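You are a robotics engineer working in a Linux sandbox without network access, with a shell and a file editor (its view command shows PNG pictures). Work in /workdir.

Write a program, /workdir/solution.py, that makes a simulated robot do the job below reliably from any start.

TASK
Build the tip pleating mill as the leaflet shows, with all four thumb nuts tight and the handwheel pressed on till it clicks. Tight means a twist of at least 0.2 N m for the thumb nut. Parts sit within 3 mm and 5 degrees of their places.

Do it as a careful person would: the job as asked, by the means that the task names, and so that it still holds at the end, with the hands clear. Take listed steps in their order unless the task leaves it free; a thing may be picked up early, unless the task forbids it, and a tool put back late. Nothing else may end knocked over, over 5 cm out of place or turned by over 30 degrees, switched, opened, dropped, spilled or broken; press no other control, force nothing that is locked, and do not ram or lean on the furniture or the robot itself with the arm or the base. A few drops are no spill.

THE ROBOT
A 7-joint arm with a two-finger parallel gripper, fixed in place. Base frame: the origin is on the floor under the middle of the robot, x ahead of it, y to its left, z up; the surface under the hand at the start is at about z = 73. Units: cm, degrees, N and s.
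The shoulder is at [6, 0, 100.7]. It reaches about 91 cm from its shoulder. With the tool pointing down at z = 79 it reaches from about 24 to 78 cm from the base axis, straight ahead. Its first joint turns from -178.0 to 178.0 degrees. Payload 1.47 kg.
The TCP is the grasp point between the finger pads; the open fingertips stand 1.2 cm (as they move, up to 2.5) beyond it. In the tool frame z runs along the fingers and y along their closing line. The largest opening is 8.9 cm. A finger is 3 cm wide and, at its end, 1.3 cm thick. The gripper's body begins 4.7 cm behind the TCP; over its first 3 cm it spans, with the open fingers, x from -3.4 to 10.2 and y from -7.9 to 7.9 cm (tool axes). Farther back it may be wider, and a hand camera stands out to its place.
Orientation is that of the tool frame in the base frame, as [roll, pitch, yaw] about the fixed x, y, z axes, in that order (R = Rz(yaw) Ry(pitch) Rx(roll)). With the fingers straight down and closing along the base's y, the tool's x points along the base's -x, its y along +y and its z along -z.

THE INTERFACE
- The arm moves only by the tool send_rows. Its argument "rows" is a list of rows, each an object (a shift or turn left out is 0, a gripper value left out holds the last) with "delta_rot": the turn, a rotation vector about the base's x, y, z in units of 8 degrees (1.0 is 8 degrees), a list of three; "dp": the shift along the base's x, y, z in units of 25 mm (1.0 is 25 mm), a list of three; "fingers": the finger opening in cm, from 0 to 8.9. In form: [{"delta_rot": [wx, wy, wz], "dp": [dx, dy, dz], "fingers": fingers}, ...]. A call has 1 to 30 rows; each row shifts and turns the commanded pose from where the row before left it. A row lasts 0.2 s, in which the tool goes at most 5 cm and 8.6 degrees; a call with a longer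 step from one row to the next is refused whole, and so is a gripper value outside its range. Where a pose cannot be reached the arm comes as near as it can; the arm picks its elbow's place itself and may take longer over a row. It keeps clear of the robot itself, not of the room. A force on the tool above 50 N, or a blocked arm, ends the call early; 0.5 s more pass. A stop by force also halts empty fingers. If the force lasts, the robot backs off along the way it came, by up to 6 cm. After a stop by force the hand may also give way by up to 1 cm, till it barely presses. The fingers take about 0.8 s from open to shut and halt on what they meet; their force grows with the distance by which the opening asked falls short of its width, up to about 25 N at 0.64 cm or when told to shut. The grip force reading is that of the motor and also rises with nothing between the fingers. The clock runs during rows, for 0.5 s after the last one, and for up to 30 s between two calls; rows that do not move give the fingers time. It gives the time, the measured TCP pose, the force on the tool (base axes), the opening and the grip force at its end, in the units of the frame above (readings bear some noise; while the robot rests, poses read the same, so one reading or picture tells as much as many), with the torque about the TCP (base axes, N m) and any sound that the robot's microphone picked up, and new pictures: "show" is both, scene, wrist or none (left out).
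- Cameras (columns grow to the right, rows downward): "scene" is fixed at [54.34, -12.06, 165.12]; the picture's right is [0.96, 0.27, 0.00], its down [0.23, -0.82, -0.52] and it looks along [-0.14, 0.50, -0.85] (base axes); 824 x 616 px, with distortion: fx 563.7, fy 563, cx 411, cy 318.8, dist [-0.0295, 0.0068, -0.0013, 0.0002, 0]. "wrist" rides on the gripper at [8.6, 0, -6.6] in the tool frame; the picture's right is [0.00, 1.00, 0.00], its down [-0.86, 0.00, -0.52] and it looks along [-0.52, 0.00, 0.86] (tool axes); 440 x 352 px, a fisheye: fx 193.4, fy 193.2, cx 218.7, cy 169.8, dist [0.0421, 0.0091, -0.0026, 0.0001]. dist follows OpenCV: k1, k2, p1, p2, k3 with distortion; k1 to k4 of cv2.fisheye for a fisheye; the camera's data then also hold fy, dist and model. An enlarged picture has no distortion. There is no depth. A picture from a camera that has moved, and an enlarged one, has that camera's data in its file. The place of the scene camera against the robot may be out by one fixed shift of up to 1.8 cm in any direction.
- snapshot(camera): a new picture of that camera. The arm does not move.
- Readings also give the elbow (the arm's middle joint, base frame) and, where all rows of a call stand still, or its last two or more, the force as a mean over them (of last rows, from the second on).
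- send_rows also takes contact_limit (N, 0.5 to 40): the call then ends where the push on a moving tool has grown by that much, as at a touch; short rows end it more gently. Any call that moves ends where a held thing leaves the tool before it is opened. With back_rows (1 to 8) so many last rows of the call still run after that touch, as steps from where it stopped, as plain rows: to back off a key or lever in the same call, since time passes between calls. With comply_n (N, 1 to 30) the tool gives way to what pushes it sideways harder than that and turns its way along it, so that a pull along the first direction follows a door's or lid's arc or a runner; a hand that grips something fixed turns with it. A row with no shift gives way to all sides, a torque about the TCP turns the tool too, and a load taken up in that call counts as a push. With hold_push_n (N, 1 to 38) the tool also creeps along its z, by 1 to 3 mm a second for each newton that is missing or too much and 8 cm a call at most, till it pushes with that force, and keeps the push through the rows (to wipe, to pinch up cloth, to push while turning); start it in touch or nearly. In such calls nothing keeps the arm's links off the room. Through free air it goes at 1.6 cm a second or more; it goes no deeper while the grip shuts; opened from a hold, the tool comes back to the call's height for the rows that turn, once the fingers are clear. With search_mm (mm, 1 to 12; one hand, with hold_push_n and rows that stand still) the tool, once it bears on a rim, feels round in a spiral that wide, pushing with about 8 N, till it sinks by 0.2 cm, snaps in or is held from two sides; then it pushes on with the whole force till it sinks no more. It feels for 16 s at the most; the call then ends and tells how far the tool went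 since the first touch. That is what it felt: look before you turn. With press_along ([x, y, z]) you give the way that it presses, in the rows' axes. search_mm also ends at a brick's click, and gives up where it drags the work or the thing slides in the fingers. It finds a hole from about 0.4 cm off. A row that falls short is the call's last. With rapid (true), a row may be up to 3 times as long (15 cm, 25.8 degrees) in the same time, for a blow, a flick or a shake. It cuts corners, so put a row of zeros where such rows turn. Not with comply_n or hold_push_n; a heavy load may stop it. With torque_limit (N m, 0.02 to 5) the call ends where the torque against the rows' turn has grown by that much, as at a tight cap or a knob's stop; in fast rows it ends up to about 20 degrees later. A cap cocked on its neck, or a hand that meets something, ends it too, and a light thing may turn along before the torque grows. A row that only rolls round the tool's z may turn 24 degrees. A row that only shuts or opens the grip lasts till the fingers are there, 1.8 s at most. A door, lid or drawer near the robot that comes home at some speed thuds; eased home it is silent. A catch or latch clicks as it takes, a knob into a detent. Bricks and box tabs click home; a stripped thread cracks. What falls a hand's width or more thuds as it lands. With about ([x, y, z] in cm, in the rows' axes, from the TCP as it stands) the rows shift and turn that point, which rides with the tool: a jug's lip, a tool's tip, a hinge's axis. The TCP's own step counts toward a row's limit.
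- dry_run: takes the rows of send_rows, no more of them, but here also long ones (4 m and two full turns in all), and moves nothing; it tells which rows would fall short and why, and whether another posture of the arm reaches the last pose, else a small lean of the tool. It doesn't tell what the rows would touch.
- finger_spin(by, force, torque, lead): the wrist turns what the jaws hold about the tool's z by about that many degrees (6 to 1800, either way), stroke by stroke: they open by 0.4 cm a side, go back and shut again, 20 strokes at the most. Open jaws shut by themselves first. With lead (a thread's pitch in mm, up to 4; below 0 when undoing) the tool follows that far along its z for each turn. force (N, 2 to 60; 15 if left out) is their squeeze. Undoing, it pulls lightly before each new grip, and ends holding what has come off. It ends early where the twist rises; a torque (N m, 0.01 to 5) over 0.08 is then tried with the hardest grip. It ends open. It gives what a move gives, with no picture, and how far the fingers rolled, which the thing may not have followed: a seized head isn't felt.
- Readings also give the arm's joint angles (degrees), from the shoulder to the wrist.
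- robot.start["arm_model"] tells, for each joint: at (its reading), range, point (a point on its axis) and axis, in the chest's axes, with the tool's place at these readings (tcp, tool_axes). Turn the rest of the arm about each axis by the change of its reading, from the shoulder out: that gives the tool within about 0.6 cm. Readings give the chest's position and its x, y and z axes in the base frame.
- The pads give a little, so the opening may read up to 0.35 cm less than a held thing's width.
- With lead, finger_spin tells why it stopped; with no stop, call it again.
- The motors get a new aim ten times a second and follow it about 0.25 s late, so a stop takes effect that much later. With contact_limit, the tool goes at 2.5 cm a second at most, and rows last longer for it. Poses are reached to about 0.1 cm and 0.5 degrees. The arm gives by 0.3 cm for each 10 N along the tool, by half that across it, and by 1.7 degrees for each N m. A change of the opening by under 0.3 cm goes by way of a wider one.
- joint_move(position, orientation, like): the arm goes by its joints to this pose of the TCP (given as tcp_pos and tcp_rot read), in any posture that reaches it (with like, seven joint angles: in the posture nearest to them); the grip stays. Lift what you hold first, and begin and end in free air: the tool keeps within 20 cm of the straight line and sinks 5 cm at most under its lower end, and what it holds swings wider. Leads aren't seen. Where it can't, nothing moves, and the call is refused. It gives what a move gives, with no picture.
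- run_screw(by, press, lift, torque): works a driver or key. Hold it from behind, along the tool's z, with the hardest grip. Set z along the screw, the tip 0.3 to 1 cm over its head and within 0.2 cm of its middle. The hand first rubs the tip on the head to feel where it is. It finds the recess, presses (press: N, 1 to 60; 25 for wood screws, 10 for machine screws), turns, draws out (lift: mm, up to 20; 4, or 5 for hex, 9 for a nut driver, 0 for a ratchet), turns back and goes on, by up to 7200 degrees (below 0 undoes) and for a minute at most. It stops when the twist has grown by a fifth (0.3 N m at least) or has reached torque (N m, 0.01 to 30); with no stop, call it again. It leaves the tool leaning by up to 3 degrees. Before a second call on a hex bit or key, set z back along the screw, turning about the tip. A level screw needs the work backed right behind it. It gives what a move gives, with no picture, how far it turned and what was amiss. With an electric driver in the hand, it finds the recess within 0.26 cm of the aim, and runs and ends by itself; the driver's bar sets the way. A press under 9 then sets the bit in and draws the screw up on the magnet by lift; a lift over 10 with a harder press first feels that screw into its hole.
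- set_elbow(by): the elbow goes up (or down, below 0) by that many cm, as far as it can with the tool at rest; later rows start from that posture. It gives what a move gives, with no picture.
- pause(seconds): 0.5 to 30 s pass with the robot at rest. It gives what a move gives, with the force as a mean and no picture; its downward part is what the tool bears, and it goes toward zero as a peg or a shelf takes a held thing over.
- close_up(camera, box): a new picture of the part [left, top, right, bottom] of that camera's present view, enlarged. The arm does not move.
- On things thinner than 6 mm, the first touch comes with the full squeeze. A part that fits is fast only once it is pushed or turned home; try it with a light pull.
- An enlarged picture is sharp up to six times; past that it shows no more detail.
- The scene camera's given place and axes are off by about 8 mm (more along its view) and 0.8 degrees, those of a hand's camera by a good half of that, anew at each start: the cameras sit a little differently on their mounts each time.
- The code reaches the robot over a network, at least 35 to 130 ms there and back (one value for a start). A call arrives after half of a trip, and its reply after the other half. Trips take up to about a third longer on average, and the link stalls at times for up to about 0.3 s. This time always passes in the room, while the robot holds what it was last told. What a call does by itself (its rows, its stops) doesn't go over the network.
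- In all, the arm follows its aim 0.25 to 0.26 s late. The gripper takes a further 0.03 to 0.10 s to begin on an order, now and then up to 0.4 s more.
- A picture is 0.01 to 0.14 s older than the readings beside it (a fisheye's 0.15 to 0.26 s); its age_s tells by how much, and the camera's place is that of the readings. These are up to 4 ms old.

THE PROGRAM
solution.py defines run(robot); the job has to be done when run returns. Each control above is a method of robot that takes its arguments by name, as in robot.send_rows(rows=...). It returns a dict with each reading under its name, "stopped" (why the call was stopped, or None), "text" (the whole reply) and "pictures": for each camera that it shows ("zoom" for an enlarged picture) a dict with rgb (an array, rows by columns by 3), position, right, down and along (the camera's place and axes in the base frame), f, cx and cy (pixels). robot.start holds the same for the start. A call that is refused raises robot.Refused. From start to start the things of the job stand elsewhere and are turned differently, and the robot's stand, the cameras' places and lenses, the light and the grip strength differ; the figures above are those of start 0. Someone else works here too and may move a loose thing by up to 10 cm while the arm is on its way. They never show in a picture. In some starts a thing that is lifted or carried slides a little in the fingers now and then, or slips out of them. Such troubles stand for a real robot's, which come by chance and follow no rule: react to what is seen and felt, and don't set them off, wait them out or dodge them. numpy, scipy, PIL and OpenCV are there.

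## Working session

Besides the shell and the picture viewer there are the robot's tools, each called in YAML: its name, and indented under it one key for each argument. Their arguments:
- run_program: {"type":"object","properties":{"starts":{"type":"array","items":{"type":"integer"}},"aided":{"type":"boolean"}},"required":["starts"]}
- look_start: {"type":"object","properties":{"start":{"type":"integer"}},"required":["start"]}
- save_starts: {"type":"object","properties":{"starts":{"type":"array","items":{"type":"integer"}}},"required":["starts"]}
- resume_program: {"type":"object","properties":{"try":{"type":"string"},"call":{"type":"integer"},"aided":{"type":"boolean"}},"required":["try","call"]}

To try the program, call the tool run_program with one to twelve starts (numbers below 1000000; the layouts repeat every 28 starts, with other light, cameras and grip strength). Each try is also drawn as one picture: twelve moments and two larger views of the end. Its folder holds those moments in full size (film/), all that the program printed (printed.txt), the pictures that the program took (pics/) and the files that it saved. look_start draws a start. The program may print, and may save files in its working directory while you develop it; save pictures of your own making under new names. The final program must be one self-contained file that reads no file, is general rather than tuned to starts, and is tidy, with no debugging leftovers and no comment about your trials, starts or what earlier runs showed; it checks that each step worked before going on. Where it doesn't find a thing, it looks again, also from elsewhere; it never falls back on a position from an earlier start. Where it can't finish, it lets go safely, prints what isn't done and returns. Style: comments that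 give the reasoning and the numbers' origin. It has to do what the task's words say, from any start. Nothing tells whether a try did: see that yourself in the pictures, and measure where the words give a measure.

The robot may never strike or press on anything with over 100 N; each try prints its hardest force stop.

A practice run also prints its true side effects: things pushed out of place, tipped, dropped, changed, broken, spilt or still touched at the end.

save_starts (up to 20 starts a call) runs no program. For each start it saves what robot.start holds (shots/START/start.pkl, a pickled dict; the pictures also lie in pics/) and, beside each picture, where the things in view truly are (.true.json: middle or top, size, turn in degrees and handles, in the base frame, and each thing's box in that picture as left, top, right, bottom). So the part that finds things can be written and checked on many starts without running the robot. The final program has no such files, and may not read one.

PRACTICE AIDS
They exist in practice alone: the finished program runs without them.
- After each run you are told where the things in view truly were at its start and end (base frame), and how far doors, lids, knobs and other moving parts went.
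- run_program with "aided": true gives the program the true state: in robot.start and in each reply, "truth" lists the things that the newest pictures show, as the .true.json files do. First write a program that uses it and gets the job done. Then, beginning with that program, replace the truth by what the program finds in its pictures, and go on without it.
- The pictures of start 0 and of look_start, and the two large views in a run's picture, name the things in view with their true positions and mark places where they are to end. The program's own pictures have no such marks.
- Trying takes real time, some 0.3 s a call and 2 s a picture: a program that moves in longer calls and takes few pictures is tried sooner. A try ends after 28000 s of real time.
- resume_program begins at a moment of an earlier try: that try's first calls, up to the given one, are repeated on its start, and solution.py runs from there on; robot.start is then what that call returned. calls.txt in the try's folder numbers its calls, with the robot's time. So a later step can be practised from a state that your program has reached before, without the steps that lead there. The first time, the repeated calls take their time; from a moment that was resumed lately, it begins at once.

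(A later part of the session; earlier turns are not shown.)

```bash
cd /workdir; cat src/70_job.py
```

```text
# ----------------------------------------------------------------------------
# The job
# ----------------------------------------------------------------------------
class Slipped(Exception):
    """The part has left the fingers."""


class Job:
    TOUCH = 5.0             # N; the force reading's noise is 0.5 N
    TWIST = 0.3             # N m; the task asks for 0.2 at least
    SEATED = 0.3            # cm; a part that has missed its seat stays 0.5 cm short or more
    THREAD = 0.55           # cm; a loose nut rests this far above its block

    def __init__(self, robot):
        self.robot, self.arm = robot, Arm(robot)
        self.lookout = Lookout(self.arm)
        self.bench = None
        self.part = self.width = None       # the held part and its width between the pads
        self.in_hand = self.outline = None  # its pose in the tool's axes, and how it looked when it was gripped
        self.steps_done = 0

    def run(self):
        self.lookout.begin()
        self.bench = self.lookout.bench
        for kind, at in STEPS:
            self.install(kind, self.bench.base @ pose(at))
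            self.steps_done += 1

    def install(self, kind, goal):
        """Bring one part of a kind to its place, whatever comes between."""
        for _ in range(20):
            try:
                if self.part:
                    self.put_back()
                if self.attempt(self.choose(kind, goal), goal):
                    return
            except Slipped:
                self.after_slip()
        raise Unfinished(f"a {kind.name} would not go into its place")

    def attempt(self, part, goal):
        """One go at a part.  True if it is in its place after that."""
        if part.views and part.lies_at(goal) and part.kind not in (NUT, WHEEL):     # it slipped right into it
            part.T, part.placed = goal, True
            return True
        plan = self.approach(part, goal)
        if plan is None or not self.take(part, plan):
            return False
        if not plan.final:
            self.put_down(plan.goal)
            return False
        return self.put_in(plan.goal) and self.finish(part, plan.goal)

    def choose(self, kind, goal):
        """Of the parts of a kind that are left, the one that was already handled, else the nearest."""
        left = [p for p in self.bench.parts if p.kind is kind and not p.placed]
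        if any(p.T is None for p in left):
            self.lookout.locate(left)
        left = [p for p in left if p.T is not None]
        if not left:
            raise Unfinished(f"a {kind.name} is not to be found")
        return min(left, key=lambda p: (not (p.fell or p.set_aside), np.linalg.norm(p.middle - goal[:3, 3])))

    # ---- taking a part up

    def approach(self, part, goal):
        """Hover 7 cm short of a grasp that was planned on a fresh, close look.  None if the part has gone."""
        arm = self.arm
        plan = plan_for(arm, self.bench, part, goal)
        for _ in range(3):
            if plan is None:
                # Seen from nearer by, there may be a way after all.
                self.lookout.look_down_on(part.middle)
            else:
                hover = arm.drawn_in(plan.pick @ pose(-7 * EZ), 0.3)
                if not self.lookout.go(hover, fingers=plan.opening):
                    part.shunned.append(plan.pick)
                    return None
            if not self.lookout.examine(part):
                return None
            old, plan = plan, plan_for(arm, self.bench, part, goal)
            if old and plan and old.opening == plan.opening and angle_apart(old.pick, plan.pick) < 20 \
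                    and np.linalg.norm(old.pick[:3, 3] - plan.pick[:3, 3]) < 2.5:
                return plan
        return None

    def take(self, part, plan):
        """Grip the part and lift it by 2 cm.  False, with the hand drawn back, if that didn't work."""
        arm = self.arm
        hover = arm.drawn_in(plan.pick @ pose(-6.5 * EZ), 0.3)
        step = step_out(self.bench, part, plan.pick, plan.width)
        way_in = [arm.drawn_in(T, 0.2) for T in arm.straight(hover, plan.pick, 0.5)]
        arm.follow(arm.straight(arm.aim, hover) + way_in, rest=1, contact_limit=self.TOUCH)
        part.views = []
        # The pads give, so the opening reads up to 0.35 cm short.
        if arm.is_at(plan.pick) and -0.4 < arm.grip(0) - plan.width < 0.3:
            middle = apply(inverse(arm.tool), plan.pick[:3, 3])
            # The fingers centre the part and square it up; along their pads it stays where it was.
            self.in_hand = pose(middle * [1, 0, 1]) @ inverse(plan.pick) @ plan.gripped
            self.part, self.width, part.held = part, plan.width, True
            self.note_hold()
            corners = [arm.aim] + [arm.drawn_in(shifted(arm.aim, by), 0.2)
                                   for by in (0.3 * EZ, 0.3 * EZ + step, 2 * EZ + step)]
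            # The heaviest part weighs 4 N; what takes 15 N to lift is caught on something.
            if not self.move_held([T for a, b in zip(corners, corners[1:]) for T in arm.straight(a, b, 0.5)],
                                  contact_limit=15):
                return True
            self.part, part.held = None, False
        arm.grip(plan.opening)
        arm.move(hover)
        part.doubt, part.fell = 1.0, True
        part.shunned.append(plan.pick)
        return False

    # ---- carrying it

    def look_in_hand(self, model, gain):
        """Picture the held part and fit a model to it: the view, the pose and its support.
        More freedom always fits a little better, so a pose far from the expected one has to gain support."""
        arm = self.arm
        view = arm.look_at(apply(arm.tool @ self.in_hand, self.part.shape.corners), 15) or arm.look()
        tool, expected = view.tool, view.tool @ self.in_hand
        slides, pivot = [slide(tool[:3, i]) for i in range(3)], swing(tool[:3, 1], apply(tool, (0, 0, 1.5)))
        near = fit([view], model, expected, 0.15, lambda _: slides)
        down = unit(-EZ + tool[2, 1] * tool[:3, 1])      # the way that its weight draws it between the pads
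        starts = [shifted(moved(expected, [pivot], [np.radians(a)]), d * down)
                  for d in (0, 0.4, 0.8, 1.2) for a in (0, -7, 7, -15, 15)]
        starts += [shifted(expected, x * tool[:3, 0]) for x in (-0.6, 0.6)]
        far = max((fit([view], model, T, 0.25, lambda _: slides + [pivot]) for T in starts), key=lambda f: f[1])
        return view, *(far if far[1] > near[1] + gain else near)

    def note_hold(self):
        """Keep the outline of the freshly gripped part.  One picture tells a thing's distance badly, so
        the part is taken to be at its old height, and a small difference is the fit's, not the part's."""
        shape = self.outline = self.part.shape
        view, T, support = self.look_in_hand(shape, 0.1)
        if support > 0.4:       # else something stands in the way
            expected, middle = view.tool @ self.in_hand, apply(T, shape.mid)
            sight = unit(middle - view.eye)
            level = shifted(T, sight * (apply(expected, shape.mid) - middle)[2] / min(sight[2], -0.4))
            if support > 0.55 and shape.apart(level, expected) > 0.45:
                self.in_hand = inverse(view.tool) @ level
            self.outline = Outline(view, shape, T, view.tool @ self.in_hand)

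    def check_hold(self):
        """Look whether the part has slid in the fingers, and go on from where it is now.  False if it has
        swung round or can't be made out (a good hold has a support of 0.5 to 0.8); it then needs a new grip."""
        part = self.part
        view, T, support = self.look_in_hand(self.outline, 0.1 if self.outline is part.shape else 0.04)
        expected = view.tool @ self.in_hand
        if support < 0.38 or angle_apart(T, expected) > 12:
            part.fell = True
            return part.set_aside > 3       # by then it is the light that is poor, not the hold
        was, now = apply(expected, part.shape.corners), apply(T, part.shape.corners)
        if np.linalg.norm(np.cross(now - was, unit(was - view.eye)), axis=1).max() > 0.12:
            self.in_hand = inverse(view.tool) @ T
        return True

    def move_held(self, poses, **options):
        stopped = self.arm.follow(poses, **options)
        self.feel_grip()
        return stopped

    def feel_grip(self):
        if self.arm.opening < self.width - 0.45:
            raise Slipped

    def tool_for(self, T):
        """The tool's pose that gives the held part the pose T."""
        return T @ inverse(self.in_hand)

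    def bring(self, T, step=3.5, **options):
        """Take the held part straight to a pose.  Returns why the arm stopped on the way, or None."""
        return self.move_held(self.arm.straight(self.arm.aim, self.tool_for(T), step), **options)

    def carry(self, T):
        """Take the held part to a pose over everything.  False unless it gets there, lying well in the fingers."""
        arm, load = self.arm, apply(self.in_hand, self.part.shape.skin(1.0))
        arrived = travel(arm, self.bench, arm.drawn_in(self.tool_for(T), 0.3), load)
        self.feel_grip()
        return self.check_hold() and arrived

    def let_go(self):
        """Open a little, and note where the part was left."""
        arm, part = self.arm, self.part
        part.T, part.doubt, part.held, self.part = arm.tool @ self.in_hand, 0.3, False, None
        arm.grip(min(self.width + RELEASE_PLAY, WIDEST))

    def draw_back(self):
        arm = self.arm
        arm.follow([arm.drawn_in(T, 0.2) for T in arm.straight(arm.aim, arm.aim @ pose(-7 * EZ), 1.5)], rest=2)

    def after_slip(self):
        """Find the part again.  If it still hangs in the fingers by a corner, it is lowered first."""
        arm, part = self.arm, self.part
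        if arm.grip(0) > 0.3:
            arm.move(shifted(arm.aim, (self.bench.height + 3 - arm.aim[2, 3]) * EZ), 0.5, contact_limit=self.TOUCH)
            self.width = arm.opening
            self.let_go()
            self.draw_back()
        part.T, part.set_aside, self.part = arm.tool @ self.in_hand, 0, None
        part.lose()
        part.last_seen[2] = self.bench.height
        self.lookout.make_out(part, part.last_seen)

    def put_down(self, T):
        """Set the held part on the bench at a pose, to be taken up anew."""
        part = self.part
        self.carry(shifted(T, (6 if part.fell else 2.5) * EZ))      # it may hang lower than is known
        self.bring(shifted(T, -0.5 * EZ), 0.25, contact_limit=self.TOUCH)
        self.let_go()
        part.fell |= part.kind.nearest_rest(part.T)[1] > 5
        part.T, part.doubt = part.kind.settled(part.T, self.bench.level(part.middle)), 1.0
        part.set_aside += 1
        self.draw_back()

    def put_back(self):
        """Set the held part down at a free place if the hold allows it, else where it came from."""
        part, source = self.part, self.part.T
        part.T = self.arm.tool @ self.in_hand
        T = Planner(self.arm, self.bench, part, fine=True).resting_place(self.width)
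        self.put_down(source if T is None else T)

    # ---- putting it in

    def put_in(self, goal):
        """Fit the held part at its goal.  False, with the part lifted out again, if it won't go."""
        arm, kind, mill = self.arm, self.part.kind, self.bench.base
        over_studs = self.bench.height + STUD_TOP + 0.8 - apply(goal, kind.shape.corners)[:, 2].min()
        # The handwheel comes down 0.8 cm off the shaft's end, wherever the roller's play has left that.
        outward = mill[:3, 0] * (SHAFT_END + 1.0 - apply(inverse(mill), goal[:3, 3])[0]) * (kind is WHEEL)
        entry = shifted(goal, over_studs * EZ + outward)
        steady = self.carry(shifted(entry, 1.2 * EZ))
        for _ in range(3):
            if not steady:
                break
            self.bring(entry, 0.3, rest=1)      # slowly, as that ends more exactly
            if kind is WHEEL:
                seated = self.press_on(goal, outward)
            else:
                seated = self.push(shifted(goal, self.THREAD * EZ * (kind is NUT)))
            if seated:
                return True
            out = shifted(arm.aim, (entry - arm.aim @ self.in_hand)[2, 3] * EZ)
            self.move_held(arm.straight(arm.aim, out, 1.0), rest=2, contact_limit=20)
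            steady = self.check_hold()
        return False

    def short_of(self, T, way):
        return (self.tool_for(T)[:3, 3] - self.arm.tool[:3, 3]) @ way

    def push(self, T):
        """Lower the part till it bears at the pose T.  False if it stays higher.

        The holes have 0.05 cm of play, about what the arm and the camera are good for.  Where the part
        rubs on a stud, the hand yields to the sideways force; where it stands on a rim, it feels for the hole.
        """
        arm, short, felt = self.arm, np.inf, False
        for force in (6, 8, 11, 14, 17, 20):
            before = short
            self.bring(shifted(T, -0.25 * EZ), 0.3, contact_limit=force)
            short = self.short_of(T, -EZ)
            if short < 0.15:
                break
            if short < before - 0.1:
                arm.wait()
                T = shifted(T, 0.015 * arm.force * [1, 1, 0])
            elif short < self.SEATED or felt:
                break
            else:
                arm.feel_for_hole(-EZ, 8)
                self.feel_grip()
                T, felt = shifted(T, (arm.tool - self.tool_for(T))[:3, 3] * [1, 1, 0]), True
        return short < self.SEATED

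    def press_on(self, goal, outward):
        """Lower the handwheel beside the shaft and press it on till it clicks."""
        arm, way = self.arm, -unit(outward)
        if self.bring(shifted(goal, outward), 0.5, rest=2, contact_limit=self.TOUCH):
            return False
        clicked = False
        for force in (6, 12, 18, 25):
            self.bring(shifted(goal, way * (0.3 + force / 20)), 0.2, contact_limit=force)
            clicked = arm.heard("snap") or arm.heard("click")
            if not clicked and self.short_of(goal, way) > 0.9:
                arm.feel_for_hole(way, 8)
                self.feel_grip()
                clicked = arm.heard("snap") or arm.heard("click")
                off = (arm.tool - self.tool_for(goal))[:3, 3]
                goal = shifted(goal, off - (off @ way) * way)
            if clicked or self.short_of(goal, way) > 0.9:
                break
        if clicked:
            # The press has pushed the roller to the end of its play; a light pull brings it back to the middle.
            self.bring(goal, 0.1, rest=1, contact_limit=self.TOUCH)
        else:
            self.bring(shifted(goal, outward), 0.4, rest=1, contact_limit=15)
        return clicked

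    def finish(self, part, goal):
        """Leave the part in its place, a nut run down tight, and look at it.  False if it has to be done again."""
        self.let_go()
        fast = part.kind is not NUT or self.tighten(goal)
        self.draw_back()
        part.placed = self.lookout.confirm(part, goal) and fast
        return part.placed

    def tighten(self, goal):
        """Run the nut down till the twist rises.  Before each spell the open hand is set upright over the stud."""
        arm = self.arm
        lowest = goal[2, 3] + 0.3 + tip_length(self.width)      # the fingertips keep 0.3 cm off the block
        height = lowest + self.THREAD
        for _ in range(7):
            arm.move(pose((*goal[:2, 3], max(height, lowest)), pointing_down(bearing(arm.tool[:3, 0]))), 0.2, rest=1)
            arm.spin_fingers(by=720, force=15, torque=self.TWIST, lead=1.0)       # the thread's pitch is 1 mm
            height = arm.tool[2, 3]
            if arm.opening < self.width:        # the fingers found only the stud
                break
            if "torque asked" in (arm.reply["stopped"] or ""):
                return True
            if arm.reply["stopped"]:
                arm.grip(self.width + RELEASE_PLAY)
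        return False

    def withdraw(self):
        """Set down what is still held, and take the hand well clear of everything."""
        arm = self.arm
        if self.part:
            with contextlib.suppress(Slipped):
                self.put_back()
        q = arm.unfold(arm.aim)
        arm.move(arm.drawn_in(shifted(arm.aim, max(0, BENCH_HEIGHT + 30 - arm.aim[2, 3]) * EZ)), contact_limit=15)
        arm.follow(arm.line(arm.aim, arm.fold([q[0], 36, 8, 0, 0, np.clip(q[5], -90, 90)])))


def run(robot):
    job = Job(robot)
    try:
        job.run()
    except (Unfinished, robot.Refused) as reason:
        print(f"Not done: {reason}. Still to fit:", ", ".join(kind.name for kind, _ in STEPS[job.steps_done:]))
    finally:
        job.withdraw()
```

```bash
cd /workdir; cat src/65_looking.py; cat dev/hooks.py; cat dev/ed.py dev/q2.py dev/p3.py
```

```text
# ----------------------------------------------------------------------------
# Looking round
# ----------------------------------------------------------------------------
class Unfinished(Exception):
    """The job can't go on."""


def viewpoint(arm, target, distance, spin, lean=(0, 0)):
    """A tool pose from which the hand camera sees a point, 16 degrees off the tool's z and so clear of the fingers."""
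    R = arm.fold([bearing(target - arm.shoulder), 0, 0, *lean, spin])[:3, :3]
    eye = target - distance * R @ turn(EY, -16) @ EZ
    return arm.drawn_in(pose(eye - R @ CAMERA[:3, 3], R))


def calibrate(views, base):
    """Fit the base's pose and the hand camera's mounting error to views from several sides.

    The error turns with the hand and the base doesn't, which tells them apart.
    Returns both, and the least support among the views.
    """
    mount, at = np.eye(4), np.zeros(10)
    # Expected errors: any for the base, 0.3 cm for the bench's height, 0.5 cm and 0.6 degrees for the mount.
    stiffness = 1 / np.array([3, 3, 0.1, 0.3] + [0.5] * 3 + [0.01] * 3) ** 2
    for spread in (1.0, 0.6, 0.3, 0.15, 0.08, 0.04, 0.04):
        for view in views:
            view.set_mount(mount)
        edges = [e for e in (Edges(v, BASE.shape, base, 3 * spread) for v in views) if e.count >= 8]
        if len(edges) < 3:
            return base, mount, 0.0
        moves = free_height_moves(base)
        rates = [np.hstack([e.rates(moves), -e.rates(six_moves(e.view.T))]) for e in edges]
        x = settle_edges(edges, rates, spread, spread / 2, stiffness, at)
        base, mount, at = moved(base, moves, x[:4]), mount @ moved(np.eye(4), six_moves(np.eye(4)), x[4:]), at + x
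    supports = [e.support() for e in edges]
    if len(edges) > 4 and min(supports) < 0.85 * np.median(supports):
        # A view that disagrees with the others would turn the base by degrees; it is left out.
        return calibrate([e.view for e, support in zip(edges, supports) if support > min(supports)], base)
    return base, mount, min(supports)


class Lookout:
    """Finds the base, calibrates the hand camera on it, and keeps the picture of the bench up to date."""

    def __init__(self, arm):
        self.arm, self.robot = arm, arm.robot
        self.bench = None
        self.scene_mount = None
        self.rounds = itertools.cycle([(27, (135, 45, -45, -135)), (23, (150, 70, -20, -110))])    # see make_out

    def go(self, T, **options):
        """Take the empty hand to a pose over everything.  False if it didn't get there."""
        arrived = travel(self.arm, self.bench, T, **options)
        self.arm.raise_elbow()
        return arrived

    def begin(self):
        for base in self.sightings_of_base():
            if base is not None and self.measure_base(base):
                self.seek(self.bench.parts, 4)
                return
        raise Unfinished("the mill's base is not to be made out")

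    def sightings_of_base(self):
        """Rough poses of the base: from the fixed camera, then from a sweep with the hand camera."""
        arm = self.arm
        start = bearing(arm.tool[:3, 3] - arm.shoulder)
        yield find_base(View(self.robot.start["pictures"]["scene"]), arm.shoulder)
        for offset in (0, -35, 35, -70, 70, -105):
            target = (arm.shoulder + 52 * heading(start + offset)) * [1, 1, 0] + BENCH_HEIGHT * EZ
            self.go(viewpoint(arm, target, 45, 90), fingers=WIDEST)
            yield find_base(arm.look(), arm.shoulder)

    def measure_base(self, base):
        """Look at the base from several sides, and take in the bench round it.  False if it isn't there."""
        arm, wide, close = self.arm, [], []
        first = 1 if arm.spin(arm.tool) > 0 else -1
        # Spins either way show the mount's error across the tool, and leans its error along it.  The slanting
        # views (the second, fifth and sixth) tell a roll of the camera from a turn of the base.
        for spin, aside, inward in ((110, 25, 0), (90, -20, 0), (0, 0, -28), (-110, -25, 0), (-90, 20, 0), (-20, 0, 10)):
            self.go(viewpoint(arm, apply(base, 4 * EZ), 33, first * spin, (first * aside, inward)), fingers=WIDEST)
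            wide.append(arm.look())
            seen = None if close else find_base(wide[-1], arm.shoulder)
            base = base if seen is None else seen
            close.append(arm.look_at(apply(base, BASE.shape.corners), 15) or wide[-1])
        fitted, mount, support = max((calibrate(close, base @ flat_pose(0, 0, 0, yaw)) for yaw in (0, 180)),
                                     key=lambda c: c[2])
        if support < 0.35:      # the base gives 0.5 to 0.6, and 0.3 if taken the wrong way round
            return False
        # The chamfers make the base look 0.1 cm lower than it is, so the task's figure stands if it is near.
        if abs(fitted[2, 3] - BENCH_HEIGHT) < 0.35:
            fitted[2, 3] = BENCH_HEIGHT
        arm.mount, self.bench = mount, Bench(fitted, arm.shoulder)
        self.survey_scene()
        for view in wide:
            view.set_mount(mount)
            self.bench.survey(view)
        return True

    def survey_scene(self):
        """Take in the fixed camera's picture, moved so that the base is where the hand camera found it."""
        first, base = self.scene_mount is None, self.bench.base
        view = View((self.robot.start if first else self.robot.snapshot(camera="scene"))["pictures"]["scene"])
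        if first:
            seen = find_base(view, self.arm.shoulder)
            agrees = seen is not None and np.abs(seen - base).max() < 8 and angle_apart(seen, base) < 8
            self.scene_mount = inverse(view.T) @ base @ inverse(seen) @ view.T if agrees else np.eye(4)
        view.set_mount(self.scene_mount)
        self.bench.survey(view, fixed_camera=True)

    def look_down_on(self, target, distance=24, spin=None):
        """Bring the hand camera over a point; the hand leans out to far ones."""
        arm = self.arm
        spin = np.clip(arm.spin(arm.tool), -120, 120) if spin is None else spin
        lean = np.clip(2 * (np.hypot(*(target - arm.shoulder)[:2]) - 62), 0, 35)
        T = viewpoint(arm, target, distance, spin, (0, -lean))
        self.go(arm.drawn_in(shifted(T, lifts_for(arm, self.bench, [T])[0] * EZ)), fingers=WIDEST)

    def seek(self, parts, most=99, enough=all):
        """Look from one place after another till the parts are found."""
        arm, bench = self.arm, self.bench
        places = [(p.last_seen, 26, None) for p in parts if p.T is None and p.last_seen is not None]
        places += [(P, 24, 0 if abs(arm.spin(arm.tool)) > 50 else 100) for P, _, _ in places]
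        places += [(apply(bench.base, (x, y, 0)), 38, spin) for spin in (-70, 70)
                   for x, y in ((-28, 4), (28, 4), (0, 10), (-14, -8), (14, -8), (-45, 12), (45, 12))]
        for k, (target, distance, spin) in enumerate(places[:most]):
            if enough(p.T is not None for p in parts):
                return
            self.look_down_on(target, distance, spin)
            bench.survey(arm.look())
            if k % 3 == 0 and not enough(p.T is not None for p in parts):
                self.survey_scene()

    def make_out(self, part, centre):
        """Look from four sides for a part that may lie anyhow within 15 cm of a point.  If it isn't there, it
        is lost, unless it was sighted further off.  Neighbours that have moved may have been knocked over."""
        arm, bench, wide, close = self.arm, self.bench, [], []
        centre = np.array([centre[0], centre[1], bench.height + 3])
        others = {p: p.middle for p in bench.parts if p.loose and p is not part}
        part.fell, part.views, sightings = True, [], [part.T]
        distance, spins = next(self.rounds)
        for spin in spins[::1 if arm.spin(arm.tool) > 0 else -1]:
            self.look_down_on(centre, distance, spin)
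            wide.append(arm.look())
            close.append(arm.look_at(ring(centre, 2, 13, 5)[0]) or wide[-1])
            bench.survey(wide[-1])
            sightings.append(part.T)
        for p, middle in others.items():
            p.fell |= np.linalg.norm(middle - centre) < 15 and (p.T is None or np.linalg.norm(p.middle - middle) > 0.7)
        sightings = [T for T in sightings if T is not None]
        T, support = free_pose(bench, part, wide, close, centre, sightings)
        # A part that is there has a support of 0.44 to 0.8, chance edges give up to 0.4; a sighting there helps.
        sighted = any(part.shape.outside(U, T) < 1 for U in sightings)
        if support > (0.33 if sighted else 0.42):
            self.settle(part, T, close)
        elif part.T is not None and np.linalg.norm(part.middle - centre) < 12:
            part.lose()

    def settle(self, part, T, views):
        """Note a pose that was fitted freely; if it is all but at rest, it is at rest."""
        resting = part.kind.settled(T, self.bench.level(apply(T, part.shape.mid)))
        part.T, part.doubt, part.views = resting if part.shape.outside(T, resting) < 0.17 else T, 0.1, views

    def locate(self, parts):
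        """Look for the missing ones of some like parts, till one at least is known."""
        self.seek(parts, 3)
        for part in parts:
            if part.T is None and part.last_seen is not None:
                self.make_out(part, part.last_seen)
        self.seek(parts, enough=any)
        for x, y in ((0, 0), (-22, 0), (22, 0), (0, 22), (-22, 22), (22, 22), (0, 0)):
            if all(part.T is None for part in parts):
                self.make_out(parts[0], apply(self.bench.base, (x, y, 0)))

    def examine(self, part):
        """Look round from where the hand is, then closely at the part.
        False if it isn't there, or if the hand had to move to make it out."""
        arm, bench, expected = self.arm, self.bench, part.middle
        bench.survey(arm.look())
        if part.T is None or np.linalg.norm(part.middle - expected) > 3:
            return False
        poses, screens = lookalikes(part.kind, part.T), bench.things(part)
        view = arm.look_at(np.vstack([apply(T, part.shape.corners) for T in poses]), 8)
        if view is None:
            return False
        if part.views:
            T, support = fit([view], part.shape, part.T, 0.15, screens=screens)
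            if support > 0.28 and part.shape.outside(part.T, T) < 0.3:
                self.settle(part, fit(part.views + [view], part.shape, part.T, 0.1, six_moves, screens)[0], part.views)
                return True
        elif not part.fell:
            moves = flat_moves if bench.level(part.middle) == bench.height else free_height_moves
            T, _ = best_fit([view], part.shape, poses, 0.3, moves, screens)
            # A second round gives each lookalike the benefit of the place that the best one has found.
            T, support = best_fit([view], part.shape, lookalikes(part.kind, T), 0.1, moves, screens)
            if support > 0.42:
                part.T, part.doubt = T, 0.03
                return True
        self.make_out(part, part.middle)
        return False

    def confirm(self, part, goal):
        """Look whether a part that was just let go has stayed at its goal; if not, note where it is."""
        arm, bench, views = self.arm, self.bench, []
        part.T, poses = goal, lookalikes(part.kind, goal, part.fell)
        for _ in range(2):
            if views:
                self.look_down_on(goal[:3, 3], 20, -np.sign(arm.spin(arm.tool)) * 60)
            views.append(arm.look_at(np.vstack([apply(T, part.shape.corners) for T in poses]), 8))
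            T, support = best_fit(views, part.shape, poses, 0.2, free_height_moves, bench.things(part))
            if support > 0.35 and part.shape.apart(T, goal) < 0.3:
                return True
        part.T = T
        if support < 0.35:
            part.lose()
        self.make_out(part, goal[:3, 3])
        return part.lies_at(goal)

# ================= development hooks (not part of the final program) =================
import time as _time, traceback as _tb, pickle as _pk, re as _re
np.set_printoptions(precision=2, suppress=True, linewidth=200)
_S = dict(n=0, truth=None, job=None, fits=[])
_LOG = open('log.txt', 'w')
def _say(*a):
    j = _S['job']
    print('[%d %.0fs]' % (_S['n'], j.arm.reply['time'] if j else 0), *a, file=_LOG, flush=True)
def _loud(*a):
    _say('!!', *a); _S.setdefault('loud', []).append(' '.join(str(x) for x in ('[%d]' % _S['n'],) + a))
class _Spy:
    def __init__(s, r): s._r, s.start = r, r.start; s.Refused = r.Refused
    def __getattr__(s, k):
        f = getattr(s._r, k)
        def g(**kw):
            _S['n'] += 1
            r = f(**kw)
            if r.get('truth'): _S['truth'] = r['truth']
            t = r.get('text', '')
            odd = [l[:110] for l in t.split('\n') if l and not _re.match('chest|elbow|joint|tcp_|time|contact_f|ft_t|opening|finger_f|mean f', l)]
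            if odd and k not in ('snapshot', 'close_up'):
                _say('   ', k, odd, 'F', r.get('contact_force'), 'o', r.get('opening'))
            return r
        return g
def _mill(T):
    j = _S['job']; b = j.lookout.bench
    return apply(inverse(b.base), T[:3, 3]) if b else T[:3, 3]
def _wrap(cls, name, after=None, before=None):
    f = getattr(cls, name) if isinstance(cls, type) else globals()[name]
    def g(*a, **k):
        pre = before(*a, **k) if before else None
        r = f(*a, **k)
        if after: after(r, pre, *a, **k)
        return r
    if isinstance(cls, type): setattr(cls, name, g)
    else: globals()[name] = g
_NAMES = {'brown bearing block': 'brown block', 'white bearing block': 'white block', 'blue bearing block': 'blue block'}
def _true(kind, T):
    t = _S['truth']
    if not t: return ''
    t = t if isinstance(t, list) else t.get('things', t)
    if isinstance(t, dict): t = [x for v in t.values() for x in (v if isinstance(v, list) else v.get('things', []))]
    c = [x for x in t if _NAMES.get(x['name'], x['name']) == kind.name]
    if not c: return 'true:unseen'
    m = apply(T, kind.shape.mid); x = min(c, key=lambda x: np.linalg.norm(x['centre'] - m))
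    return 'true-est %s tilt %s' % (x['centre'] - m, x['tilt'])
_wrap(None, 'fit', lambda r, p, *a, **k: _S['fits'].append(r))
_wrap(None, 'calibrate', lambda r, p, *a: _say('calib base', r[0][:3, 3], '%.2f' % bearing(r[0][:, 0]), 'mount', r[1][:3, 3], turn_vector(r[1][:3, :3]), 'sup %.2f' % r[2]))
def _sv(r, pre, b, view, fixed_camera=False):
    ch = []
    for p, T in zip(b.parts, pre[0]):
        if T is None and p.T is not None: ch.append('+%s%s' % (p.kind.name[:5], _mill(p.T).round(0)[:2]))
        elif T is not None and p.T is None: ch.append('-%s%s' % (p.kind.name[:5], _mill(T).round(0)[:2]))
        elif T is not None and np.linalg.norm(apply(T, p.shape.mid) - p.middle) > 1.5: ch.append('%s%s>%s' % (p.kind.name[:5], _mill(T).round(0)[:2], _mill(p.T).round(0)[:2]))
    miss = [p.kind.name for p in b.parts if p.T is None]
    if len(ch) > 8: ch = [len(ch)]
    if ch or miss: (_say if len(ch) == 1 and not isinstance(ch[0], str) and not miss else _loud)('survey', 'scene' if fixed_camera else 'wrist', *ch, 'missing', miss if miss else '-', '%.1fs' % (_time.process_time() - pre[1]))
_wrap(Bench, 'survey', _sv, lambda b, *a, **k: ([p.T for p in b.parts], _time.process_time()))
def _dump(what, goal=None, part=None, **more):
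    j = _S['job']; b = j.lookout.bench; _S[what] = _S.get(what, 0) + 1
    if what == 'noplan' and _S[what] > 6: return
    d = dict(base=b.base, board=b.board, wood=np.packbits(b.wood), hidden=np.packbits(b.hidden), parts=[(p.T, p.placed, p.fell, p.set_aside, p.held) for p in b.parts], mount=j.arm.mount,
             reply={k: v for k, v in j.arm.reply.items() if k not in ('pictures', 'truth')}, goal=goal, part=b.parts.index(part) if part else None, truth=_S['truth'], **more)
    _pk.dump(d, open('%s%03d.pkl' % (what, _S['n']), 'wb'))
def _pl(r, t, P, goal):
    if r is None: return _dump('noplan', goal, P.part) or _loud('NO PLAN', P.fine, P.kind.name, _mill(P.part.T), '%.1fs' % (_time.process_time() - t))
    _say('plan', P.kind.name, 'FINE' * P.fine, 'ASKEW' * (P.play > 3), _mill(P.part.T).round(1), 'direct' if r.final else 'aside%s' % _mill(r.goal).round(0), 'w%.1f lean %.0f spin %.0f slack %.1f cost %.1f (%.1fs)' % (r.width, angle_between(r.pick[:3, 2], -EZ), P.arm.spin(r.pick), P.arm.slack(r.pick), r.cost, _time.process_time() - t))
_wrap(Planner, 'plan', _pl, lambda *a: _time.process_time())
_wrap(Lookout, 'examine', lambda r, T, L, p: (_say if r else _loud)('examine', p.kind.name, r, *(('sup %.2f' % _S['fits'][-1][1] if p.views else 'sup %.2f' % _S['bf'][-1][1], 'rest %d tilt %.0f' % p.kind.nearest_rest(p.T), 'moved', p.middle - apply(T, p.shape.mid), _true(p.kind, p.T)) if r else ())), lambda L, p: p.T)
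_wrap(Lookout, 'go', lambda r, _, L, T, **k: r or _loud('GO FAILED', _mill(L.arm.tool), _mill(T), L.arm.reply['joint angles']))
_wrap(Job, 'take', lambda r, _, J, p, pl: (_say if r else _loud)('take', p.kind.name, r, 'o', J.arm.opening, 'J7 %.0f/%.0f' % (J.arm.reply['joint angles'][6], -J.arm.spin(J.arm.tool)), 'off', apply(inverse(J.arm.tool), pl.pick[:3, 3])))
def _sih(r, pre, J, *a):
    m = J.part.shape.mid; f = _S['fits']; far = max(f[1:], key=lambda f: f[1]); exp = J.in_hand
    T = inverse(r[0].tool) @ r[1]
    _S['sih'] = 'sup %.2f/%.2f' % (f[0][1], far[1]) + ' d %s rot %.1f' % (apply(T, m) - apply(exp, m), turn_vector(T[:3, :3] @ exp[:3, :3].T)[1])
    if r[2] < 0.42: _loud('HOLD UNSEEN', J.part.kind.name, _S['sih'])
_wrap(Job, 'look_in_hand', _sih, lambda *a: _S['fits'].clear())
def _ch(name):
    def f(r, pre, J):
        slid = J.in_hand is not pre
        (_loud if slid or r is False else _say)(name, J.part.kind.name, 'SLID' if slid else 'SWUNG' if r is False else '', _S['sih'], _true(J.part.kind, J.arm.tool @ J.in_hand))
    return f
_wrap(Job, 'check_hold', _ch('hold'), lambda J: J.in_hand)
_wrap(Job, 'note_hold', _ch('grip'), lambda J: J.in_hand)
_wrap(Job, 'push', lambda r, _, J, T: (_say if r else _loud)('push', J.part.kind.name, r, 'short %.2f' % J.short_of(T, -EZ), 'F', J.arm.force))
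_wrap(Job, 'press_on', lambda r, _, J, *a: (_say if r else _loud)('press', r, _mill(J.arm.tool @ J.in_hand)))
_wrap(Job, 'tighten', lambda r, _, J, g: r or _loud('NOT TIGHT'))
_wrap(Arm, 'feel_for_hole', lambda r, _, A, *a: _loud('felt', _S['job'].part.kind.name, [l[-22:] for l in A.reply['text'].split('\n') if 'since' in l], (A.reply['stopped'] or '')[:40]))
_wrap(Job, 'after_slip', None, lambda J: _loud('SLIP', J.part.kind.name, _mill(J.arm.tool), 'o', J.arm.opening))
_S['bf'] = []
_wrap(None, 'best_fit', lambda r, p, *a, **k: _S['bf'].append(r))
_wrap(Lookout, 'confirm', lambda r, _, L, p, g: (_say if r and len(_S['bf']) == 1 else _loud)('confirm', p.kind.name, r, len(_S['bf']), 'sup %.2f' % _S['bf'][-1][1], L.bench.base[:3, :3].T @ (_S['bf'][-1][0][:3, 3] - g[:3, 3]), _true(p.kind, g)), lambda L, p, g: _S['bf'].clear())
_wrap(None, 'free_pose', lambda r, *a: _S.update(fp=r[1]))
_wrap(Lookout, 'make_out', lambda r, _, L, p, c: _loud('make_out', p.kind.name, 'sup %.2f/%.2f' % (_S['bf'][-1][1], _S['fp']), *(('none',) if p.T is None else (len(p.views), _mill(p.T).round(1), 'rest %d tilt %.0f' % p.kind.nearest_rest(p.T), _true(p.kind, p.T)))))
_wrap(None, 'step_out', lambda r, _, *a: r.any() and _loud('STEP OUT', r))
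_wrap(Job, 'put_back', None, lambda J: _loud('PUT BACK', J.part.kind.name))
_wrap(Arm, 'raise_elbow', lambda r, pre, A: A.reply is pre or _say('elbow', pre['elbow'], '>', A.reply['elbow'], A.reply['joint angles'], A.reply['time'] - pre['time']), lambda A: A.reply)
_wrap(Arm, 'untwist', lambda r, pre, A: _loud('UNTWIST', pre, '>', A.reply['joint angles']), lambda A: A.reply['joint angles'])
_wrap(Arm, 'is_at', lambda r, _, A, T, *a: r or _loud('NOT AT', A.tool[:3, 3] - T[:3, 3], turn_vector(A.tool[:3, :3] @ T[:3, :3].T), A.reply['joint angles'], A.reply['elbow']))
_DROP = @DROP@
if _DROP < 0:
    _DROP = 0; _travel = travel
    def travel(arm, bench, goal, load=None, **o):
        _S['tr'] = _S.get('tr', 0) + 1
        if bench and _S['tr'] % 11 == 0:
            az, *_, spin = arm.unfold(arm.tool); T = arm.fold([az, 45, 6, 0, -20, 0])
            arm.follow(way_over(arm, bench, T, load))
            try:
                arm.note(arm.robot.joint_move(position=T[:3, 3].tolist(), orientation=Rotation.from_matrix(T[:3, :3]).as_euler('xyz', degrees=True).tolist(), like=[az, 0, 0, 100, -170, -60, 160])); arm.aim = arm.tool.copy()
                _loud('FORCED FLIP', load is not None, arm.reply['joint angles'])
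            except arm.robot.Refused as e: _loud('flip refused', e)
        return _travel(arm, bench, goal, load, **o)
if _DROP:
    _carry = Job.carry
    def carry(self, T):
        rng = _S.setdefault('rng', np.random.default_rng(int(abs(self.bench.base[0, 3] * 1e4))))
        arm = self.arm
        if not self.part.fell and rng.random() < _DROP:
            poses = way_over(arm, self.bench, arm.drawn_in(self.tool_for(T), 0.3), apply(self.in_hand, self.part.shape.skin(1.0)))
            n = int(rng.integers(2, len(poses) + 1))
            arm.follow(poses[:n]); arm.grip(min(self.width + 1.0, 8.9)); arm.wait(1.0); arm.grip(0)
            raise Slipped
        return _carry(self, T)
    Job.carry = carry
    Job.tighten = lambda self, goal: True
    _conf = Lookout.confirm
    Lookout.confirm = lambda self, part, goal: part.kind is NUT or _conf(self, part, goal)
    def _as(r, pre, J):
        k, m = pre; t = _S['truth']
        J.robot.snapshot(camera='scene'); t = _S['truth']
        c = [x for x in (t if isinstance(t, list) else [x for v in t.values() for x in v]) if _NAMES.get(x['name'], x['name']) == k.name]
        _say('  TRUE', [(_mill(pose(x['centre'])).round(1).tolist(), x['tilt']) for x in c])
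    _wrap(Job, 'after_slip', None, lambda J: _as(None, (J.part.kind, None), J))
_wrap(Job, '__init__', lambda r, _, J, robot: _S.update(job=J))
_run = run
def run(robot):
    t = _time.time()
    try: _run(_Spy(robot))
    except Exception:
        _loud(_tb.format_exc()[-700:])
    print('\n'.join(l[:120] if 'line' not in l else l for l in _S.get('loud', [])[-8:]))
    print('steps', _S['job'].steps_done, 'calls', _S['n'], 'real %.0f cpu %.0f' % (_time.time() - t, _time.process_time()))
def sub(p,a,b,n=1):
    p='/workdir/src/'+p if not p.startswith('dev') else '/workdir/'+p
    s=open(p).read(); assert s.count(a)>=1,(p,a); open(p,'w').write(s.replace(a,b) if n==0 else s.replace(a,b,n))
def between(p,a,b,new):
    p='/workdir/src/'+p if not p.startswith('dev') else '/workdir/'+p
    s=open(p).read(); i=s.index(a); j=s.index(b,i) if b else len(s); open(p,'w').write(s[:i]+new+s[j:])
G,K,V,A,F,B,P,L,J='10_geometry.py 20_kit.py 30_views.py 40_arm.py 50_finding.py 55_bench.py 60_planning.py 65_looking.py 70_job.py'.split()
H='dev/hooks.py'
exec(open('/workdir/dev/lib.py').read())
class R: pass
def load(path, s):
    d=pickle.load(open(path,'rb'))
    r=R(); r.start=pickle.load(open(f'/workdir/shots/{s}/start.pkl','rb')); arm=Arm(r); arm.note(d['reply']); arm.aim=arm.tool.copy(); arm.mount=d['mount']
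    b=Bench(d['base'],arm.shoulder); b.board=d['board']; n=b.zone.size
    b.wood=np.unpackbits(d['wood'])[:n].reshape(b.zone.shape)>0; b.hidden=np.unpackbits(d['hidden'])[:n].reshape(b.zone.shape)>0
    class Top: seen=np.zeros_like(b.zone)
    b.note_room(Top,b.hidden)
    for p,(T,pl,fe,sa,he) in zip(b.parts,d['parts']): p.T,p.placed,p.fell,p.set_aside,p.held=T,pl,fe,sa,he
    return arm,b,b.parts[d['part']],d['goal']
if __name__=='__main__':
    arm,b,p,goal=load('/workdir/runs/031_start199/noplan080.pkl',3)
    az=bearing(p.middle-arm.shoulder)
    pl=plan_for(arm,b,p,goal); print(pl.cost,pl.width,pl.opening,pl.final,angle_apart(pl.gripped,p.T),arm.slack(pl.pick),inverse(pl.gripped)@pl.pick,sep="\n")
    for q in (b.parts[0],p,b.parts[14]):
        T0,pl0=q.T,q.placed; q.placed=False; Tp=p.T
        if q is not p: p.T=None
        row=[]
        for skew in ((30,45,60,-45) if q.kind is not NUT else (0,)):
            lo,hi=80,94
            while hi-lo>0.3:
                m=(lo+hi)/2; c=arm.shoulder+m*heading(az); q.T=flat_pose(c[0],c[1],73,az+90+skew)
                ok=plan_for(arm,b,q,goal) is not None
                lo,hi=(m,hi) if ok else (lo,m)
            row.append(round(lo,1))
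        print(q.kind.name,row,flush=True); q.T,q.placed=T0,pl0; p.T=Tp
exec(open('/workdir/dev/col.py').read().split("if __name__")[0])
import time
bases=pickle.load(open('/workdir/dev/bases.pkl','rb'))
class R: pass
def state(i,done):
    v,th,s=scene(i); r=R(); r.start=s; arm=Arm(r)
    b=Bench(bases[i],arm.shoulder); b.survey(v,True); th=list(th)
    for p in b.parts:
        k=[j for j,t in enumerate(th) if t[0]==p.kind.name][0]; p.T=th.pop(k)[1]
        if p.kind not in (STEEL,BRASS,WHEEL): p.T[2,3]=73
    for p,(k,at) in list(zip(b.parts,STEPS))[:done]: p.T=b.base@pose(at); p.placed=True
    return arm,b
def chain(arm,b,p,goal):
    for n in range(5):
        t0=time.time(); pl=plan_for(arm,b,p,goal)
        if pl is None: print('   NONE %.0fs'%(time.time()-t0)); return False
        tl=pl.goal@inverse(p.T)@pl.pick
        print('   %s w%.1f o%.1f lean %.0f/%.0f cost %.1f rest %d tilt %.0f (%.0fs)'%('direct' if pl.final else 'aside',pl.width,pl.opening,angle_between(pl.pick[:3,2],-EZ),angle_between(tl[:3,2],-EZ),pl.cost,*p.kind.nearest_rest(pl.goal),time.time()-t0),flush=True)
        if pl.final: return True
        p.T=p.kind.settled(pl.goal,73); arm.tool=tl; p.set_aside+=1
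if __name__=='__main__':
    arm,b=state(6,1); p=b.parts[1]; b.parts[2].T=flat_pose(31.4,53.2,73,-102)
    p.T=flat_pose(31.3,57,73,55)@BROWN.rests[2]; p.fell=True
    print('6'); chain(arm,b,p,b.base@pose(STEPS[1][1]))
    arm,b=state(13,13); p=b.parts[13]; p.fell=True
    p.T=b.base@flat_pose(0.55,7.12,1.6,-19-bearing(b.base[:,0]))@TRAY.rests[3]
    print('13'); chain(arm,b,p,b.base@pose(STEPS[13][1]))
```

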